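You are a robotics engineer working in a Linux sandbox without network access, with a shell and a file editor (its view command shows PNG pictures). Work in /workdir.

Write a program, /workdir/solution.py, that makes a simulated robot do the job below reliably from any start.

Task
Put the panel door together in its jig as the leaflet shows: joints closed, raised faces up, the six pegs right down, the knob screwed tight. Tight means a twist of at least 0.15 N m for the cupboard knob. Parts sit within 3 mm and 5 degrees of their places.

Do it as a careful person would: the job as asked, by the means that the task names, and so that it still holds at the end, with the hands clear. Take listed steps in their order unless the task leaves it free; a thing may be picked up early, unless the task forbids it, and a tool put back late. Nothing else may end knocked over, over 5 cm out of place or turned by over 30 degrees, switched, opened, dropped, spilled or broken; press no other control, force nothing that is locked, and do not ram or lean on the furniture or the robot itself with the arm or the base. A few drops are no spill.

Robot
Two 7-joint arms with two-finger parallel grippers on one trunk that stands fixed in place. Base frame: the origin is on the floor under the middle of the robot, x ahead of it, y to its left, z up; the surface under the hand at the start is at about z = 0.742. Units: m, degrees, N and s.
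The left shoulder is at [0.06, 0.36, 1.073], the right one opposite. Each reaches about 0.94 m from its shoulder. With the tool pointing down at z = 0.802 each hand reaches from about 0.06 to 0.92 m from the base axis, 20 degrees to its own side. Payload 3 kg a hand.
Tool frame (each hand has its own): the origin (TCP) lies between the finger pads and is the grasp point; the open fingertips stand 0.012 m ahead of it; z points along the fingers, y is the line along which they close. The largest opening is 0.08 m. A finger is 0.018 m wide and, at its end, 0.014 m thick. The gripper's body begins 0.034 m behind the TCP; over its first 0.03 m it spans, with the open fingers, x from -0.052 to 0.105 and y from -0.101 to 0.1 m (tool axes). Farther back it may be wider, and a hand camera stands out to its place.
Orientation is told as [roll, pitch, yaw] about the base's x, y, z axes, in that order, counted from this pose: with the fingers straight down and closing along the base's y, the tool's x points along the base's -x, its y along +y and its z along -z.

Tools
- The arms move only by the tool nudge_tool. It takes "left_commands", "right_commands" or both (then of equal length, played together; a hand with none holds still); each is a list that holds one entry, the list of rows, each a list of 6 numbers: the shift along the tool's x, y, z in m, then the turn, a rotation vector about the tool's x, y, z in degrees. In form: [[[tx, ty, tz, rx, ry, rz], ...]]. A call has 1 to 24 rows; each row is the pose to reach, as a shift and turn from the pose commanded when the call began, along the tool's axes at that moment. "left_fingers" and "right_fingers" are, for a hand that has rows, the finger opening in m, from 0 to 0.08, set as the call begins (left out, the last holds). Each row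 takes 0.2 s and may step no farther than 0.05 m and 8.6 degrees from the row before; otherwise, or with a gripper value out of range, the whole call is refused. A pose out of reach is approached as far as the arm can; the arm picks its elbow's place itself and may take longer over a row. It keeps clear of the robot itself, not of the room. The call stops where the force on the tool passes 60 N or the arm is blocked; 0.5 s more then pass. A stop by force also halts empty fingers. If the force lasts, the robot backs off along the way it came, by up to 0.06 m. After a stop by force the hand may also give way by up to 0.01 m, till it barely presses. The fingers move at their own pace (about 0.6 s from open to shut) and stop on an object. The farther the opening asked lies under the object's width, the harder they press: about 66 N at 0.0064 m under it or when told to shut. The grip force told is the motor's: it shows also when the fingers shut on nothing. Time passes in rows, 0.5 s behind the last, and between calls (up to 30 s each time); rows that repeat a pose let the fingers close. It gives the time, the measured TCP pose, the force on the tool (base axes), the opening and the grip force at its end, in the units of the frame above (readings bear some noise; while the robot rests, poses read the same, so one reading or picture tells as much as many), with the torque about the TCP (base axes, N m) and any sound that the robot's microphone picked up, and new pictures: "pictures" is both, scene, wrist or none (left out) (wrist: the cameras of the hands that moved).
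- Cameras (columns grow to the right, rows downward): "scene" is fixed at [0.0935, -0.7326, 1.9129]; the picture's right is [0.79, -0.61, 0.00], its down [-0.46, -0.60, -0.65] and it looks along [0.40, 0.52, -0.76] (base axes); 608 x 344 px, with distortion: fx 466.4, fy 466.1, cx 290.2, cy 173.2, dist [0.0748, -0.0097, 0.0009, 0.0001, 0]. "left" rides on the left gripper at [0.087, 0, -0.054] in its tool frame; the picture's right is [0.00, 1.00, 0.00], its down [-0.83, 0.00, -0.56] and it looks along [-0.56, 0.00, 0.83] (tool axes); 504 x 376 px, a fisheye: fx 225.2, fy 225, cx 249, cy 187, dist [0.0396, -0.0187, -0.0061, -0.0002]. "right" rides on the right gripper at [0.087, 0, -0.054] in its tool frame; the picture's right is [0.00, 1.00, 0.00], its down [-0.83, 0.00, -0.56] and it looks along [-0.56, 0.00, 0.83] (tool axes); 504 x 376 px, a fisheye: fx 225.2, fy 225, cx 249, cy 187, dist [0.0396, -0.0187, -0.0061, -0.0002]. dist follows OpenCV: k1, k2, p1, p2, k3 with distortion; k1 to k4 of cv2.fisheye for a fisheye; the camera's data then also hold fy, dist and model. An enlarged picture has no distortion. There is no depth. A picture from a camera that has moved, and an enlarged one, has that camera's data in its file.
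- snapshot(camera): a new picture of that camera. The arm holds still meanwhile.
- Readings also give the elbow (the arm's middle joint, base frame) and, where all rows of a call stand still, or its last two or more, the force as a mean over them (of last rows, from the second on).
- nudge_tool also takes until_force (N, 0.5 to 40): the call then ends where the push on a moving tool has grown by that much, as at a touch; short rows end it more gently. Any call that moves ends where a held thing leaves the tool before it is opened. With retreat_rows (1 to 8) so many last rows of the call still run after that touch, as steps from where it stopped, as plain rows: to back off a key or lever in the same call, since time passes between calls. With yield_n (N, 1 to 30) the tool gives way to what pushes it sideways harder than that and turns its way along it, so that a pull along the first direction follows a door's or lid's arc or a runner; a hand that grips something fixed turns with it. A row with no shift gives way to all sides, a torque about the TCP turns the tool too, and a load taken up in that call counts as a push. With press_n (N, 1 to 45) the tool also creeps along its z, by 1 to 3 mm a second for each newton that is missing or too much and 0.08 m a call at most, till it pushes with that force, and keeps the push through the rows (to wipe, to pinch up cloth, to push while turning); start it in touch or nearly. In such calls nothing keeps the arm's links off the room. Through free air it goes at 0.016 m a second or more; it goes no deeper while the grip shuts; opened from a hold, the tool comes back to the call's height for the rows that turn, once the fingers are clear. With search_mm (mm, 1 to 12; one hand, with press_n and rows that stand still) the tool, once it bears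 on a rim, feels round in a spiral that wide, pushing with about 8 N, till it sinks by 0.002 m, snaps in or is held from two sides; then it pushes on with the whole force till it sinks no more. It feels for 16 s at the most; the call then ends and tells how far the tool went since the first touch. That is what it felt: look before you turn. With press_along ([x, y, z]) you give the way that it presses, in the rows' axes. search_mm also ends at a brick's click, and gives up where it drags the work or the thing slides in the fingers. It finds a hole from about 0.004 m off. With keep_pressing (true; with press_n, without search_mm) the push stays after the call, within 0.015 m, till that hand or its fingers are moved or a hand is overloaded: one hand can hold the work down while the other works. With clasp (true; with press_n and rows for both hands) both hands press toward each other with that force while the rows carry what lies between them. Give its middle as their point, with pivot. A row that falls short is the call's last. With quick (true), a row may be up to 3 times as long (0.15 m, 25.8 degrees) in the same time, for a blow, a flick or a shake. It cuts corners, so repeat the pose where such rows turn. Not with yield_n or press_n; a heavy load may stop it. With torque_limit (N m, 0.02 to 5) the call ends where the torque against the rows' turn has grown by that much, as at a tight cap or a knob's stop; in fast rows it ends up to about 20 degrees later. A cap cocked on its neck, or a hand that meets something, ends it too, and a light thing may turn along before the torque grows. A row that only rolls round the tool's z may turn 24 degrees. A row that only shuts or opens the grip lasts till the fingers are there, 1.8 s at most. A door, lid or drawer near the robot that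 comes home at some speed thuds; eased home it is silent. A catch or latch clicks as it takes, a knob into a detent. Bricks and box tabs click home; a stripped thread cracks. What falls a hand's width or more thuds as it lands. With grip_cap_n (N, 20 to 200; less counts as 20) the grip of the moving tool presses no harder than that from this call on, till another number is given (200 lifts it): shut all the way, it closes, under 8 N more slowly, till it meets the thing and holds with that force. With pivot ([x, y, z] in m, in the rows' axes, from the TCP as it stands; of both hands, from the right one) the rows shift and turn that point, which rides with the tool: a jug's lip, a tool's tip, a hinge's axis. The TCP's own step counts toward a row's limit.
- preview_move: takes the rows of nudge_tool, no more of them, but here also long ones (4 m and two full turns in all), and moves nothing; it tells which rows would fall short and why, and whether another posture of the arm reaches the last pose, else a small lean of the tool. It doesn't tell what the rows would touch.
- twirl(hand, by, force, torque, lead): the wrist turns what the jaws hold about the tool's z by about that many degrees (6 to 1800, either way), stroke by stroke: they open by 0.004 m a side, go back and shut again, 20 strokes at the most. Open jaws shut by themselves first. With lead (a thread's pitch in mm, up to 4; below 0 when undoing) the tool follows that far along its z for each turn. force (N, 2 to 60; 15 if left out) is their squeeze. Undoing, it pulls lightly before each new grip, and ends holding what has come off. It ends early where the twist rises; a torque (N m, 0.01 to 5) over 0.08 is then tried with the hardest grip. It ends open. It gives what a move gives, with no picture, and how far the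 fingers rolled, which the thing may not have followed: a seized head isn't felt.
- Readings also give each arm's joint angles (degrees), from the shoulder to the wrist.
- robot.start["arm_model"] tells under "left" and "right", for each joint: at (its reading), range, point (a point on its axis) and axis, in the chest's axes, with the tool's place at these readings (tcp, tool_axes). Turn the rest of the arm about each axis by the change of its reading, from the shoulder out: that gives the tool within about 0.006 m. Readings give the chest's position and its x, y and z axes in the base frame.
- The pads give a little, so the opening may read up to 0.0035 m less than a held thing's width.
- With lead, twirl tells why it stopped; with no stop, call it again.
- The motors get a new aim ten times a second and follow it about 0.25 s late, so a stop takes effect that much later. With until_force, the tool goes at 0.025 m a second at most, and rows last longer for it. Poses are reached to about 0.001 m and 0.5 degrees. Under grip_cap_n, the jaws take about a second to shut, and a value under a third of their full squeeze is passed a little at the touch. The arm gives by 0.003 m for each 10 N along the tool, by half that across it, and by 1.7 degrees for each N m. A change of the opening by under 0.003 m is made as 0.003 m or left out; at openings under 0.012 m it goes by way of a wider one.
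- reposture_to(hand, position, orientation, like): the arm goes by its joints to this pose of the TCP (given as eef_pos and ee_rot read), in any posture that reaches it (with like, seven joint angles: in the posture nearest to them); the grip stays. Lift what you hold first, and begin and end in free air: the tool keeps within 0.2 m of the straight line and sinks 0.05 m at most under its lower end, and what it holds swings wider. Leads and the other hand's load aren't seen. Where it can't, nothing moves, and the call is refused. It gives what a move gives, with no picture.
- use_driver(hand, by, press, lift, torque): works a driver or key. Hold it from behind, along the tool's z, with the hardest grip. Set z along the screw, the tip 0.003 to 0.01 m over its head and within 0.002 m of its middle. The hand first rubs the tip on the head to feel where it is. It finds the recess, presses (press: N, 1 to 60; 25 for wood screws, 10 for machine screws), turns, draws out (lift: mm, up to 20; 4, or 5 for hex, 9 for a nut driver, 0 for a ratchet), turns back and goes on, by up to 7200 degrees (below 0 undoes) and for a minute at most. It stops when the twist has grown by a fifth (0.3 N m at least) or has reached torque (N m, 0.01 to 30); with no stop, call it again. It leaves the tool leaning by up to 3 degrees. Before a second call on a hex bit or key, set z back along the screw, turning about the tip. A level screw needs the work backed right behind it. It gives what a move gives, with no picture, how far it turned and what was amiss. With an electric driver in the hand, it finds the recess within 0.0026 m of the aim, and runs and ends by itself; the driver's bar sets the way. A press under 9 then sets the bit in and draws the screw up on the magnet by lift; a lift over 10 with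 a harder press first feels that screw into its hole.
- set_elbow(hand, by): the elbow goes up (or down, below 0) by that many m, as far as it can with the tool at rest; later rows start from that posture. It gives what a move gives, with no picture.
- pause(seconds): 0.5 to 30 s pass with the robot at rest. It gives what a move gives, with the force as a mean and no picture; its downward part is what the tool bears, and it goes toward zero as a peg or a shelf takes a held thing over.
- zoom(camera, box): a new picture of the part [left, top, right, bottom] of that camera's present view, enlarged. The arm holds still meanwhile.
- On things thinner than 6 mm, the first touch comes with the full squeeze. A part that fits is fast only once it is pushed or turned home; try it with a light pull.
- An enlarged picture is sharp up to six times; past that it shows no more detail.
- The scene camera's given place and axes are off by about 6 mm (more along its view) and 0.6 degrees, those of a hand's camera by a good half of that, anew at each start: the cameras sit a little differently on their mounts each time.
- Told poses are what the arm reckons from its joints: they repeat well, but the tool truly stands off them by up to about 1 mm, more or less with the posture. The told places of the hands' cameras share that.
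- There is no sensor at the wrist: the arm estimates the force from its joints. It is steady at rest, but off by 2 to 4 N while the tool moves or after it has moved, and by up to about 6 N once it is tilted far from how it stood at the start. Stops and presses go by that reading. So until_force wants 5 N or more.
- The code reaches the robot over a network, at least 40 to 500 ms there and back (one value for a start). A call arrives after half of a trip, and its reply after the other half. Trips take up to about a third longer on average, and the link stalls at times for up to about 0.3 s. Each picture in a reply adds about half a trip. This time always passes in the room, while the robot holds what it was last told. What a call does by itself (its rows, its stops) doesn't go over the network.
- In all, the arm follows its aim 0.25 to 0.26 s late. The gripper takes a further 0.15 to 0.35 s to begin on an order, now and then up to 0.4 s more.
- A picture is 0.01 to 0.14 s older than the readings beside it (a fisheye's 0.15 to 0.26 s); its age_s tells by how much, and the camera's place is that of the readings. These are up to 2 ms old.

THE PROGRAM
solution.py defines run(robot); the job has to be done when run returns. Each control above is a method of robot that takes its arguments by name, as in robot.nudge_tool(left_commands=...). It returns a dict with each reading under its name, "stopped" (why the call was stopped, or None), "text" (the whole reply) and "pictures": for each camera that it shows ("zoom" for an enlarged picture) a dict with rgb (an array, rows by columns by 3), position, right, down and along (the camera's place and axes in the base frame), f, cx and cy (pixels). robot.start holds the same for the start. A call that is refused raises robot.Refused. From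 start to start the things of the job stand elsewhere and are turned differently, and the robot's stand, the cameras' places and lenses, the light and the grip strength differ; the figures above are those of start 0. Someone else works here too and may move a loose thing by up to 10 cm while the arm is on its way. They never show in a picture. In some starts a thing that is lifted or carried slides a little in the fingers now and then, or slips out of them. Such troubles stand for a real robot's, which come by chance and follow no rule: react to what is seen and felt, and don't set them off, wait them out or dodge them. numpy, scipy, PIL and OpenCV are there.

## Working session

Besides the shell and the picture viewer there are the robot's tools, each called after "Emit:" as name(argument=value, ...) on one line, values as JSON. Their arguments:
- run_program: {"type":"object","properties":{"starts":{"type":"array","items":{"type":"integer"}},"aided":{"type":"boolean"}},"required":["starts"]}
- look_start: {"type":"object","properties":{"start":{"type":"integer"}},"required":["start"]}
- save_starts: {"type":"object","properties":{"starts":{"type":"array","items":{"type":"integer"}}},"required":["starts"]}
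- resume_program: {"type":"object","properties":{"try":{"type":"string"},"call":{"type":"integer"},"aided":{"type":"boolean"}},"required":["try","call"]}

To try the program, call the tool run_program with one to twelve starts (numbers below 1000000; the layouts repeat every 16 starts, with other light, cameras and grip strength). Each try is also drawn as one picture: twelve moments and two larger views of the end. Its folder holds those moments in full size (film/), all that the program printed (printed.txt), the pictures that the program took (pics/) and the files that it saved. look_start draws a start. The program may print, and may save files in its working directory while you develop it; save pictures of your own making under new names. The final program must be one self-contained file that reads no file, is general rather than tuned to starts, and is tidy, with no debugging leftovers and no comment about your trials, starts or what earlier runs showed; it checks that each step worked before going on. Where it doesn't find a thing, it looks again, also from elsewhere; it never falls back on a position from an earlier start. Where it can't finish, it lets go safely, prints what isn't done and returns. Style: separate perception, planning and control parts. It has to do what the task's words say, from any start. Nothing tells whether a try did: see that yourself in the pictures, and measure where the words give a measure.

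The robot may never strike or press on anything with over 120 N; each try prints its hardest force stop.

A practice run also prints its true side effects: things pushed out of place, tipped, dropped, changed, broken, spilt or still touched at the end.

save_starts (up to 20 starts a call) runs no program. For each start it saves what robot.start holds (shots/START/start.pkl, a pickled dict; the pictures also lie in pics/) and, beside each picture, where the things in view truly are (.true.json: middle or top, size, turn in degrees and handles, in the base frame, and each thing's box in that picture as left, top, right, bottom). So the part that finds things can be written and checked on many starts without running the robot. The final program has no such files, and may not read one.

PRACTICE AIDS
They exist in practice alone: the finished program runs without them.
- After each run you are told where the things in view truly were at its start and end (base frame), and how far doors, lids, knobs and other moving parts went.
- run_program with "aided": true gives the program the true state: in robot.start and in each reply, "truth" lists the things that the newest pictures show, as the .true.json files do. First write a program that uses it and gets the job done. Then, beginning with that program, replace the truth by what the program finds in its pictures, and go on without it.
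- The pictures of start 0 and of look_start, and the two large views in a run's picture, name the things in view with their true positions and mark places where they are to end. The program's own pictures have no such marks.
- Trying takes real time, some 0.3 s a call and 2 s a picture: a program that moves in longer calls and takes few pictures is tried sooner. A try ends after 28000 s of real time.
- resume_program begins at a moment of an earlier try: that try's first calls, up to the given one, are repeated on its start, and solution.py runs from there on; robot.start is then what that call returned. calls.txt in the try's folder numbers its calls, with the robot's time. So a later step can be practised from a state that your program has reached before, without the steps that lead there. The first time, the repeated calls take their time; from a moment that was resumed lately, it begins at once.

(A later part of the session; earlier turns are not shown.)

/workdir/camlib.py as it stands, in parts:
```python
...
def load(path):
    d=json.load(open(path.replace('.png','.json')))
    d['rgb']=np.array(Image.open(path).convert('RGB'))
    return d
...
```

Emit:
run_program(starts=[2,4,6,8,9,12,13,14,15,3], aided=true)

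```text
start 2: the program ran to its end; ended at 85 s after 62 calls; force stops 0; side effects: none; picture: runs/009_start2/film.png
truly, at the start (base frame, m): knob stile middle [0.523, 0.207, 0.77], turned -83.0 degrees; end rail middle [0.527, 0.658, 0.763], turned 58.0 degrees; lock rail middle [0.539, 0.504, 0.765], turned -90.0 degrees; end rail middle [0.635, 0.395, 0.765], turned 105.0 degrees; short raised panel middle [0.795, 0.009, 0.764], turned -83.0 degrees; short raised panel middle [0.69, 0.109, 0.764], turned 116.0 degrees; short muntin middle [0.647, 0.271, 0.765], turned -113.0 degrees; long raised panel middle [0.861, -0.081, 0.764], turned 21.0 degrees; long raised panel middle [0.721, -0.134, 0.764], turned -83.0 degrees; long muntin middle [0.694, -0.037, 0.765], turned -166.0 degrees; drawbore peg middle [0.706, 0.576, 0.777], turned -83.0 degrees; drawbore peg middle [0.71, 0.534, 0.777], turned -83.0 degrees; drawbore peg middle [0.74, 0.46, 0.775], turned -107.0 degrees; drawbore peg middle [0.737, 0.668, 0.775], turned 130.0 degrees; drawbore peg middle [0.752, 0.539, 0.777], turned -83.0 degrees; drawbore peg middle [0.757, 0.497, 0.777], turned -83.0 degrees
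truly, at the end (base frame, m): knob stile middle [0.523, 0.207, 0.77], turned -83.0 degrees; end rail middle [0.527, 0.658, 0.763], turned 58.0 degrees; lock rail middle [0.539, 0.504, 0.765], turned -90.0 degrees; end rail middle [0.635, 0.395, 0.765], turned 105.0 degrees; short raised panel middle [0.795, 0.009, 0.764], turned -83.0 degrees; short raised panel middle [0.69, 0.109, 0.764], turned 116.0 degrees; short muntin middle [0.647, 0.271, 0.765], turned -113.0 degrees; long raised panel middle [0.861, -0.081, 0.764], turned 21.0 degrees; long raised panel middle [0.721, -0.134, 0.764], turned -83.0 degrees; long muntin middle [0.694, -0.037, 0.765], turned -166.0 degrees; drawbore peg middle [0.706, 0.576, 0.777], turned -83.0 degrees; drawbore peg middle [0.71, 0.534, 0.777], turned -83.0 degrees; drawbore peg middle [0.74, 0.46, 0.775], turned -107.0 degrees; drawbore peg middle [0.737, 0.668, 0.775], turned 130.0 degrees; drawbore peg middle [0.752, 0.539, 0.777], turned -83.0 degrees; drawbore peg middle [0.757, 0.497, 0.777], turned -83.0 degrees
SHORT right (array([ 0.76438712, -0.11916567,  0.88273979]), array([ 0.       , 20.       , 18.8758764])) 0.007157622949495214 None ['right hand out of reach, approached as far as the arm can: row 5 (row 5: the arm is stretched; short by 0.006 m and 2.0 degrees)']

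start 4: the program ran to its end; ended at 67 s after 62 calls; force stops 0; side effects: none; picture: runs/009_start4/film.png
truly, at the start (base frame, m): knob stile middle [0.405, 0.166, 0.768], turned -84.0 degrees; end rail middle [0.521, 0.604, 0.763], turned 76.0 degrees; lock rail middle [0.458, 0.402, 0.763], turned 98.0 degrees; end rail middle [0.53, 0.262, 0.763], turned 167.0 degrees; short raised panel middle [0.676, -0.033, 0.762], turned -84.0 degrees; short raised panel middle [0.609, -0.119, 0.762], turned -90.0 degrees; short muntin middle [0.491, 0.083, 0.763], turned 34.0 degrees; long raised panel middle [0.691, -0.166, 0.762], turned -84.0 degrees; long raised panel middle [0.605, -0.27, 0.76], turned -68.0 degrees; long muntin middle [0.445, -0.174, 0.763], turned -74.0 degrees; drawbore peg middle [0.589, 0.534, 0.775], turned -84.0 degrees; drawbore peg middle [0.594, 0.492, 0.775], turned -84.0 degrees; drawbore peg middle [0.595, 0.332, 0.773], turned 69.0 degrees; drawbore peg middle [0.631, 0.538, 0.775], turned -84.0 degrees; drawbore peg middle [0.636, 0.497, 0.775], turned -84.0 degrees; drawbore peg middle [0.65, 0.382, 0.773], turned -87.0 degrees
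truly, at the end (base frame, m): knob stile middle [0.405, 0.166, 0.768], turned -84.0 degrees; end rail middle [0.521, 0.604, 0.763], turned 76.0 degrees; lock rail middle [0.458, 0.402, 0.763], turned 98.0 degrees; end rail middle [0.53, 0.262, 0.763], turned 167.0 degrees; short raised panel middle [0.676, -0.033, 0.762], turned -84.0 degrees; short raised panel middle [0.609, -0.119, 0.762], turned -90.0 degrees; short muntin middle [0.491, 0.083, 0.763], turned 34.0 degrees; long raised panel middle [0.691, -0.166, 0.762], turned -84.0 degrees; long raised panel middle [0.605, -0.27, 0.76], turned -68.0 degrees; long muntin middle [0.445, -0.174, 0.763], turned -74.0 degrees; drawbore peg middle [0.589, 0.534, 0.775], turned -84.0 degrees; drawbore peg middle [0.594, 0.492, 0.775], turned -84.0 degrees; drawbore peg middle [0.595, 0.332, 0.773], turned 69.0 degrees; drawbore peg middle [0.631, 0.538, 0.775], turned -84.0 degrees; drawbore peg middle [0.636, 0.497, 0.775], turned -84.0 degrees; drawbore peg middle [0.65, 0.382, 0.773], turned -87.0 degrees

start 6: the program ran to its end; ended at 88 s after 62 calls; force stops 0; side effects: none; picture: runs/009_start6/film.png
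truly, at the start (base frame, m): knob stile middle [0.385, 0.073, 0.758], turned 95.0 degrees; end rail middle [0.478, 0.559, 0.753], turned -83.0 degrees; lock rail middle [0.476, 0.483, 0.753], turned 88.0 degrees; end rail middle [0.429, 0.366, 0.753], turned -91.0 degrees; short raised panel middle [0.643, -0.092, 0.752], turned -87.0 degrees; short raised panel middle [0.542, -0.099, 0.752], turned -114.0 degrees; short muntin middle [0.521, 0.039, 0.753], turned 80.0 degrees; long raised panel middle [0.698, -0.212, 0.752], turned 23.0 degrees; long raised panel middle [0.543, -0.279, 0.752], turned -107.0 degrees; long muntin middle [0.424, -0.238, 0.753], turned -87.0 degrees; drawbore peg middle [0.593, 0.479, 0.765], turned -87.0 degrees; drawbore peg middle [0.595, 0.437, 0.765], turned -87.0 degrees; drawbore peg middle [0.578, 0.372, 0.763], turned -91.0 degrees; drawbore peg middle [0.601, 0.59, 0.736], turned -129.0 degrees; drawbore peg middle [0.637, 0.439, 0.765], turned -87.0 degrees; drawbore peg middle [0.639, 0.397, 0.765], turned -87.0 degrees
truly, at the end (base frame, m): knob stile middle [0.385, 0.073, 0.758], turned 95.0 degrees; end rail middle [0.478, 0.559, 0.753], turned -83.0 degrees; lock rail middle [0.476, 0.483, 0.753], turned 88.0 degrees; end rail middle [0.429, 0.366, 0.753], turned -91.0 degrees; short raised panel middle [0.643, -0.092, 0.752], turned -87.0 degrees; short raised panel middle [0.542, -0.099, 0.752], turned -114.0 degrees; short muntin middle [0.521, 0.039, 0.753], turned 80.0 degrees; long raised panel middle [0.698, -0.212, 0.752], turned 23.0 degrees; long raised panel middle [0.543, -0.279, 0.752], turned -107.0 degrees; long muntin middle [0.424, -0.238, 0.753], turned -87.0 degrees; drawbore peg middle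 [0.593, 0.479, 0.765], turned -87.0 degrees; drawbore peg middle [0.595, 0.437, 0.765], turned -87.0 degrees; drawbore peg middle [0.578, 0.372, 0.763], turned -91.0 degrees; drawbore peg middle [0.601, 0.59, 0.736], turned -129.0 degrees; drawbore peg middle [0.637, 0.439, 0.765], turned -87.0 degrees; drawbore peg middle [0.639, 0.397, 0.765], turned -87.0 degrees

start 8: the program ran to its end; ended at 66 s after 62 calls; force stops 0; side effects: none; picture: runs/009_start8/film.png
truly, at the start (base frame, m): knob stile middle [0.508, 0.058, 0.773], turned -96.0 degrees; end rail middle [0.463, 0.498, 0.768], turned -25.0 degrees; lock rail middle [0.53, 0.374, 0.768], turned -87.0 degrees; end rail middle [0.641, 0.164, 0.768], turned 24.0 degrees; short raised panel middle [0.709, -0.146, 0.767], turned -87.0 degrees; short raised panel middle [0.614, -0.171, 0.767], turned -176.0 degrees; short muntin middle [0.616, 0.021, 0.768], turned 31.0 degrees; long raised panel middle [0.719, -0.303, 0.767], turned 100.0 degrees; long raised panel middle [0.635, -0.36, 0.767], turned -92.0 degrees; long muntin middle [0.498, -0.324, 0.768], turned 123.0 degrees; drawbore peg middle [0.66, 0.425, 0.78], turned -87.0 degrees; drawbore peg middle [0.662, 0.383, 0.78], turned -87.0 degrees; drawbore peg middle [0.664, 0.341, 0.78], turned -87.0 degrees; drawbore peg middle [0.693, 0.518, 0.778], turned 37.0 degrees; drawbore peg middle [0.704, 0.385, 0.78], turned -87.0 degrees; drawbore peg middle [0.706, 0.343, 0.78], turned -87.0 degrees
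truly, at the end (base frame, m): knob stile middle [0.508, 0.058, 0.773], turned -96.0 degrees; end rail middle [0.463, 0.498, 0.768], turned -25.0 degrees; lock rail middle [0.53, 0.374, 0.768], turned -87.0 degrees; end rail middle [0.641, 0.164, 0.768], turned 24.0 degrees; short raised panel middle [0.709, -0.146, 0.767], turned -87.0 degrees; short raised panel middle [0.614, -0.171, 0.767], turned -176.0 degrees; short muntin middle [0.616, 0.021, 0.768], turned 31.0 degrees; long raised panel middle [0.719, -0.303, 0.767], turned 100.0 degrees; long raised panel middle [0.635, -0.36, 0.767], turned -92.0 degrees; long muntin middle [0.498, -0.324, 0.768], turned 123.0 degrees; drawbore peg middle [0.66, 0.425, 0.78], turned -87.0 degrees; drawbore peg middle [0.662, 0.383, 0.78], turned -87.0 degrees; drawbore peg middle [0.664, 0.341, 0.78], turned -87.0 degrees; drawbore peg middle [0.693, 0.518, 0.778], turned 37.0 degrees; drawbore peg middle [0.704, 0.385, 0.78], turned -87.0 degrees; drawbore peg middle [0.706, 0.343, 0.78], turned -87.0 degrees

start 9: the program ran to its end; ended at 56 s after 62 calls; force stops 0; side effects: none; picture: runs/009_start9/film.png
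truly, at the start (base frame, m): knob stile middle [0.535, -0.022, 0.768], turned 136.0 degrees; end rail middle [0.539, 0.391, 0.763], turned 79.0 degrees; lock rail middle [0.531, 0.278, 0.763], turned -91.0 degrees; end rail middle [0.572, 0.17, 0.763], turned 109.0 degrees; short raised panel middle [0.68, -0.252, 0.762], turned -91.0 degrees; short raised panel middle [0.59, -0.251, 0.762], turned -91.0 degrees; short muntin middle [0.469, -0.321, 0.763], turned -7.0 degrees; long raised panel middle [0.737, -0.428, 0.762], turned 48.0 degrees; long raised panel middle [0.588, -0.385, 0.762], turned -91.0 degrees; long muntin middle [0.447, -0.465, 0.762], turned -132.0 degrees; drawbore peg middle [0.657, 0.362, 0.773], turned 81.0 degrees; drawbore peg middle [0.663, 0.279, 0.775], turned -91.0 degrees; drawbore peg middle [0.663, 0.237, 0.775], turned -91.0 degrees; drawbore peg middle [0.726, 0.38, 0.773], turned 37.0 degrees; drawbore peg middle [0.705, 0.279, 0.775], turned -91.0 degrees; drawbore peg middle [0.705, 0.237, 0.775], turned -91.0 degrees
truly, at the end (base frame, m): knob stile middle [0.535, -0.022, 0.768], turned 136.0 degrees; end rail middle [0.539, 0.391, 0.763], turned 79.0 degrees; lock rail middle [0.531, 0.278, 0.763], turned -91.0 degrees; end rail middle [0.572, 0.17, 0.763], turned 109.0 degrees; short raised panel middle [0.68, -0.252, 0.762], turned -91.0 degrees; short raised panel middle [0.59, -0.251, 0.762], turned -91.0 degrees; short muntin middle [0.469, -0.321, 0.763], turned -7.0 degrees; long raised panel middle [0.737, -0.428, 0.762], turned 48.0 degrees; long raised panel middle [0.588, -0.385, 0.762], turned -91.0 degrees; long muntin middle [0.447, -0.465, 0.762], turned -132.0 degrees; drawbore peg middle [0.657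, 0.362, 0.773], turned 81.0 degrees; drawbore peg middle [0.663, 0.279, 0.775], turned -91.0 degrees; drawbore peg middle [0.663, 0.237, 0.775], turned -91.0 degrees; drawbore peg middle [0.726, 0.38, 0.773], turned 37.0 degrees; drawbore peg middle [0.705, 0.279, 0.775], turned -91.0 degrees; drawbore peg middle [0.705, 0.237, 0.775], turned -91.0 degrees

start 12: the program ran to its end; ended at 66 s after 62 calls; force stops 0; side effects: none; picture: runs/009_start12/film.png
truly, at the start (base frame, m): knob stile middle [0.505, -0.002, 0.768], turned -95.0 degrees; end rail middle [0.705, 0.536, 0.76], turned -80.0 degrees; lock rail middle [0.617, 0.389, 0.763], turned -93.0 degrees; end rail middle [0.598, 0.297, 0.763], turned -80.0 degrees; short raised panel middle [0.772, -0.152, 0.762], turned -82.0 degrees; short raised panel middle [0.65, -0.126, 0.762], turned 122.0 degrees; short muntin middle [0.667, 0.15, 0.763], turned -151.0 degrees; long raised panel middle [0.771, -0.371, 0.759], turned -170.0 degrees; long raised panel middle [0.719, -0.248, 0.762], turned 0.0 degrees; long muntin middle [0.67, -0.009, 0.763], turned 7.0 degrees; drawbore peg middle [0.751, 0.428, 0.775], turned -93.0 degrees; drawbore peg middle [0.749, 0.386, 0.775], turned -93.0 degrees; drawbore peg middle [0.72, 0.265, 0.773], turned 102.0 degrees; drawbore peg middle [0.79, 0.45, 0.773], turned -164.0 degrees; drawbore peg middle [0.791, 0.384, 0.775], turned -93.0 degrees; drawbore peg middle [0.789, 0.342, 0.775], turned -93.0 degrees
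truly, at the end (base frame, m): knob stile middle [0.505, -0.002, 0.768], turned -95.0 degrees; end rail middle [0.705, 0.536, 0.76], turned -80.0 degrees; lock rail middle [0.617, 0.389, 0.763], turned -93.0 degrees; end rail middle [0.598, 0.297, 0.763], turned -80.0 degrees; short raised panel middle [0.772, -0.152, 0.762], turned -82.0 degrees; short raised panel middle [0.65, -0.126, 0.762], turned 122.0 degrees; short muntin middle [0.667, 0.15, 0.763], turned -151.0 degrees; long raised panel middle [0.771, -0.371, 0.759], turned -170.0 degrees; long raised panel middle [0.719, -0.248, 0.762], turned 0.0 degrees; long muntin middle [0.67, -0.009, 0.763], turned 7.0 degrees; drawbore peg middle [0.751, 0.428, 0.775], turned -93.0 degrees; drawbore peg middle [0.749, 0.386, 0.775], turned -93.0 degrees; drawbore peg middle [0.72, 0.265, 0.773], turned 102.0 degrees; drawbore peg middle [0.79, 0.45, 0.773], turned -164.0 degrees; drawbore peg middle [0.791, 0.384, 0.775], turned -93.0 degrees; drawbore peg middle [0.789, 0.342, 0.775], turned -93.0 degrees

start 13: the program ran to its end; ended at 62 s after 62 calls; force stops 0; side effects: none; picture: runs/009_start13/film.png
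truly, at the start (base frame, m): knob stile middle [0.478, 0.061, 0.774], turned -93.0 degrees; end rail middle [0.773, 0.515, 0.765], turned -90.0 degrees; lock rail middle [0.589, 0.395, 0.769], turned 180.0 degrees; end rail middle [0.665, -0.028, 0.769], turned 11.0 degrees; short raised panel middle [0.713, -0.179, 0.768], turned -93.0 degrees; short raised panel middle [0.623, -0.174, 0.768], turned -93.0 degrees; short muntin middle [0.549, 0.031, 0.769], turned 66.0 degrees; long raised panel middle [0.757, -0.316, 0.768], turned 130.0 degrees; long raised panel middle [0.607, -0.358, 0.768], turned 69.0 degrees; long muntin middle [0.502, -0.316, 0.769], turned 78.0 degrees; drawbore peg middle [0.719, 0.395, 0.781], turned -93.0 degrees; drawbore peg middle [0.717, 0.353, 0.781], turned -93.0 degrees; drawbore peg middle [0.734, 0.275, 0.779], turned -69.0 degrees; drawbore peg middle [0.766, 0.438, 0.779], turned 38.0 degrees; drawbore peg middle [0.759, 0.35, 0.781], turned -93.0 degrees; drawbore peg middle [0.757, 0.309, 0.781], turned -93.0 degrees
truly, at the end (base frame, m): knob stile middle [0.478, 0.061, 0.774], turned -93.0 degrees; end rail middle [0.773, 0.515, 0.765], turned -90.0 degrees; lock rail middle [0.589, 0.395, 0.769], turned 180.0 degrees; end rail middle [0.665, -0.028, 0.769], turned 11.0 degrees; short raised panel middle [0.713, -0.179, 0.768], turned -93.0 degrees; short raised panel middle [0.623, -0.174, 0.768], turned -93.0 degrees; short muntin middle [0.549, 0.031, 0.769], turned 66.0 degrees; long raised panel middle [0.757, -0.316, 0.768], turned 130.0 degrees; long raised panel middle [0.607, -0.358, 0.768], turned 69.0 degrees; long muntin middle [0.502, -0.316, 0.769], turned 78.0 degrees; drawbore peg middle [0.719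, 0.395, 0.781], turned -93.0 degrees; drawbore peg middle [0.717, 0.353, 0.781], turned -93.0 degrees; drawbore peg middle [0.734, 0.275, 0.779], turned -69.0 degrees; drawbore peg middle [0.766, 0.438, 0.779], turned 38.0 degrees; drawbore peg middle [0.759, 0.35, 0.781], turned -93.0 degrees; drawbore peg middle [0.757, 0.309, 0.781], turned -93.0 degrees

start 14: the program ran to its end; ended at 58 s after 62 calls; force stops 0; side effects: none; picture: runs/009_start14/film.png
truly, at the start (base frame, m): knob stile middle [0.398, 0.117, 0.773], turned -97.0 degrees; end rail middle [0.468, 0.397, 0.768], turned 4.0 degrees; lock rail middle [0.572, 0.534, 0.768], turned -91.0 degrees; end rail middle [0.558, 0.236, 0.768], turned -91.0 degrees; short raised panel middle [0.617, -0.138, 0.767], turned -97.0 degrees; short raised panel middle [0.544, -0.015, 0.767], turned -61.0 degrees; short muntin middle [0.499, -0.136, 0.768], turned 106.0 degrees; long raised panel middle [0.602, -0.271, 0.767], turned -97.0 degrees; long raised panel middle [0.512, -0.261, 0.767], turned -97.0 degrees; long muntin middle [0.374, -0.169, 0.768], turned -109.0 degrees; drawbore peg middle [0.628, 0.446, 0.778], turned 61.0 degrees; drawbore peg middle [0.656, 0.392, 0.78], turned -97.0 degrees; drawbore peg middle [0.612, 0.341, 0.778], turned 71.0 degrees; drawbore peg middle [0.717, 0.499, 0.778], turned -78.0 degrees; drawbore peg middle [0.698, 0.387, 0.78], turned -97.0 degrees; drawbore peg middle [0.693, 0.345, 0.78], turned -97.0 degrees
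truly, at the end (base frame, m): knob stile middle [0.398, 0.117, 0.773], turned -97.0 degrees; end rail middle [0.468, 0.397, 0.768], turned 4.0 degrees; lock rail middle [0.572, 0.534, 0.768], turned -91.0 degrees; end rail middle [0.558, 0.236, 0.768], turned -91.0 degrees; short raised panel middle [0.617, -0.138, 0.767], turned -97.0 degrees; short raised panel middle [0.544, -0.015, 0.767], turned -61.0 degrees; short muntin middle [0.499, -0.136, 0.768], turned 106.0 degrees; long raised panel middle [0.602, -0.271, 0.767], turned -97.0 degrees; long raised panel middle [0.512, -0.261, 0.767], turned -97.0 degrees; long muntin middle [0.374, -0.169, 0.768], turned -109.0 degrees; drawbore peg middle [0.628, 0.446, 0.778], turned 61.0 degrees; drawbore peg middle [0.656, 0.392, 0.78], turned -97.0 degrees; drawbore peg middle [0.612, 0.341, 0.778], turned 71.0 degrees; drawbore peg middle [0.717, 0.499, 0.778], turned -78.0 degrees; drawbore peg middle [0.698, 0.387, 0.78], turned -97.0 degrees; drawbore peg middle [0.693, 0.345, 0.78], turned -97.0 degrees

start 15: the program ran to its end; ended at 69 s after 62 calls; force stops 0; side effects: none; picture: runs/009_start15/film.png
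truly, at the start (base frame, m): knob stile middle [0.498, 0.094, 0.765], turned -86.0 degrees; end rail middle [0.559, 0.179, 0.76], turned -4.0 degrees; lock rail middle [0.479, 0.513, 0.76], turned 162.0 degrees; end rail middle [0.633, 0.348, 0.76], turned -8.0 degrees; short raised panel middle [0.761, -0.115, 0.759], turned -86.0 degrees; short raised panel middle [0.666, -0.092, 0.759], turned -33.0 degrees; short muntin middle [0.518, -0.185, 0.76], turned -177.0 degrees; long raised panel middle [0.841, -0.267, 0.759], turned 127.0 degrees; long raised panel middle [0.681, -0.256, 0.759], turned -86.0 degrees; long muntin middle [0.606, -0.296, 0.76], turned -87.0 degrees; drawbore peg middle [0.696, 0.454, 0.772], turned -86.0 degrees; drawbore peg middle [0.699, 0.412, 0.772], turned -86.0 degrees; drawbore peg middle [0.712, 0.334, 0.77], turned 127.0 degrees; drawbore peg middle [0.746, 0.538, 0.77], turned -135.0 degrees; drawbore peg middle [0.831, 0.427, 0.743], turned 104.0 degrees; drawbore peg middle [0.744, 0.374, 0.772], turned -86.0 degrees
truly, at the end (base frame, m): knob stile middle [0.498, 0.094, 0.765], turned -86.0 degrees; end rail middle [0.559, 0.179, 0.76], turned -4.0 degrees; lock rail middle [0.479, 0.513, 0.76], turned 162.0 degrees; end rail middle [0.633, 0.348, 0.76], turned -8.0 degrees; short raised panel middle [0.761, -0.115, 0.759], turned -86.0 degrees; short raised panel middle [0.666, -0.092, 0.759], turned -33.0 degrees; short muntin middle [0.518, -0.185, 0.76], turned -177.0 degrees; long raised panel middle [0.841, -0.267, 0.759], turned 127.0 degrees; long raised panel middle [0.681, -0.256, 0.759], turned -86.0 degrees; long muntin middle [0.606, -0.296, 0.76], turned -87.0 degrees; drawbore peg middle [0.696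, 0.454, 0.772], turned -86.0 degrees; drawbore peg middle [0.699, 0.412, 0.772], turned -86.0 degrees; drawbore peg middle [0.712, 0.334, 0.77], turned 127.0 degrees; drawbore peg middle [0.746, 0.538, 0.77], turned -135.0 degrees; drawbore peg middle [0.831, 0.427, 0.743], turned 104.0 degrees; drawbore peg middle [0.744, 0.374, 0.772], turned -86.0 degrees

start 3: the program ran to its end; ended at 81 s after 62 calls; force stops 0; side effects: none; picture: runs/009_start3/film.png
truly, at the start (base frame, m): knob stile middle [0.564, 0.082, 0.766], turned -91.0 degrees; end rail middle [0.663, 0.407, 0.761], turned 67.0 degrees; lock rail middle [0.618, 0.292, 0.761], turned -85.0 degrees; end rail middle [0.736, 0.11, 0.761], turned 150.0 degrees; short raised panel middle [0.806, -0.151, 0.76], turned -91.0 degrees; short raised panel middle [0.665, -0.161, 0.76], turned 148.0 degrees; short muntin middle [0.75, -0.045, 0.761], turned 177.0 degrees; long raised panel middle [0.859, -0.351, 0.76], turned 130.0 degrees; long raised panel middle [0.714, -0.283, 0.76], turned -91.0 degrees; long muntin middle [0.572, -0.212, 0.761], turned -79.0 degrees; drawbore peg middle [0.769, 0.427, 0.771], turned 11.0 degrees; drawbore peg middle [0.794, 0.38, 0.773], turned -91.0 degrees; drawbore peg middle [0.793, 0.338, 0.773], turned -91.0 degrees; drawbore peg middle [0.816, 0.468, 0.771], turned -35.0 degrees; drawbore peg middle [0.871, 0.364, 0.771], turned 102.0 degrees; drawbore peg middle [0.835, 0.338, 0.773], turned -91.0 degrees
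truly, at the end (base frame, m): knob stile middle [0.564, 0.082, 0.766], turned -91.0 degrees; end rail middle [0.663, 0.407, 0.761], turned 67.0 degrees; lock rail middle [0.618, 0.292, 0.761], turned -85.0 degrees; end rail middle [0.736, 0.11, 0.761], turned 150.0 degrees; short raised panel middle [0.806, -0.151, 0.76], turned -91.0 degrees; short raised panel middle [0.665, -0.161, 0.76], turned 148.0 degrees; short muntin middle [0.75, -0.045, 0.761], turned 177.0 degrees; long raised panel middle [0.859, -0.351, 0.76], turned 130.0 degrees; long raised panel middle [0.714, -0.283, 0.76], turned -91.0 degrees; long muntin middle [0.572, -0.212, 0.761], turned -79.0 degrees; drawbore peg middle [0.769, 0.427, 0.771], turned 11.0 degrees; drawbore peg middle [0.794, 0.38, 0.773], turned -91.0 degrees; drawbore peg middle [0.793, 0.338, 0.773], turned -91.0 degrees; drawbore peg middle [0.816, 0.468, 0.771], turned -35.0 degrees; drawbore peg middle [0.871, 0.364, 0.771], turned 102.0 degrees; drawbore peg middle [0.835, 0.338, 0.773], turned -91.0 degrees
```

```bash
cd /workdir; mkdir -p data; for d in runs/00[89]_*; do s=${d##*start}; mv $d/data.pkl data/$s.pkl; done; ls data
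cat > t4.py <<'E'
import pickle,sys,numpy as np
from PIL import Image
d=pickle.load(open(f'data/{sys.argv[1]}.pkl','rb'))
ps=[p for p in d['pics'] if p['tag'] in('surveyz','calz')]
W=Image.new('RGB',(252*6,252*4))
for k,p in enumerate(ps): W.paste(Image.fromarray(p['rgb']).rotate(180).resize((252,252),Image.LANCZOS),(252*(k%6),252*(k//6)))
W.save('pics/m1.png'); print([round(p['f']) for p in ps])
E
python3 t4.py 13
```

```text
0.pkl
10.pkl
12.pkl
13.pkl
14.pkl
15.pkl
2.pkl
3.pkl
4.pkl
6.pkl
8.pkl
9.pkl
[360, 360, 360, 360, 358, 358, 322, 322, 322, 322, 322, 325, 464, 457, 439, 464, 464, 464, 457, 439, 464, 464]
```

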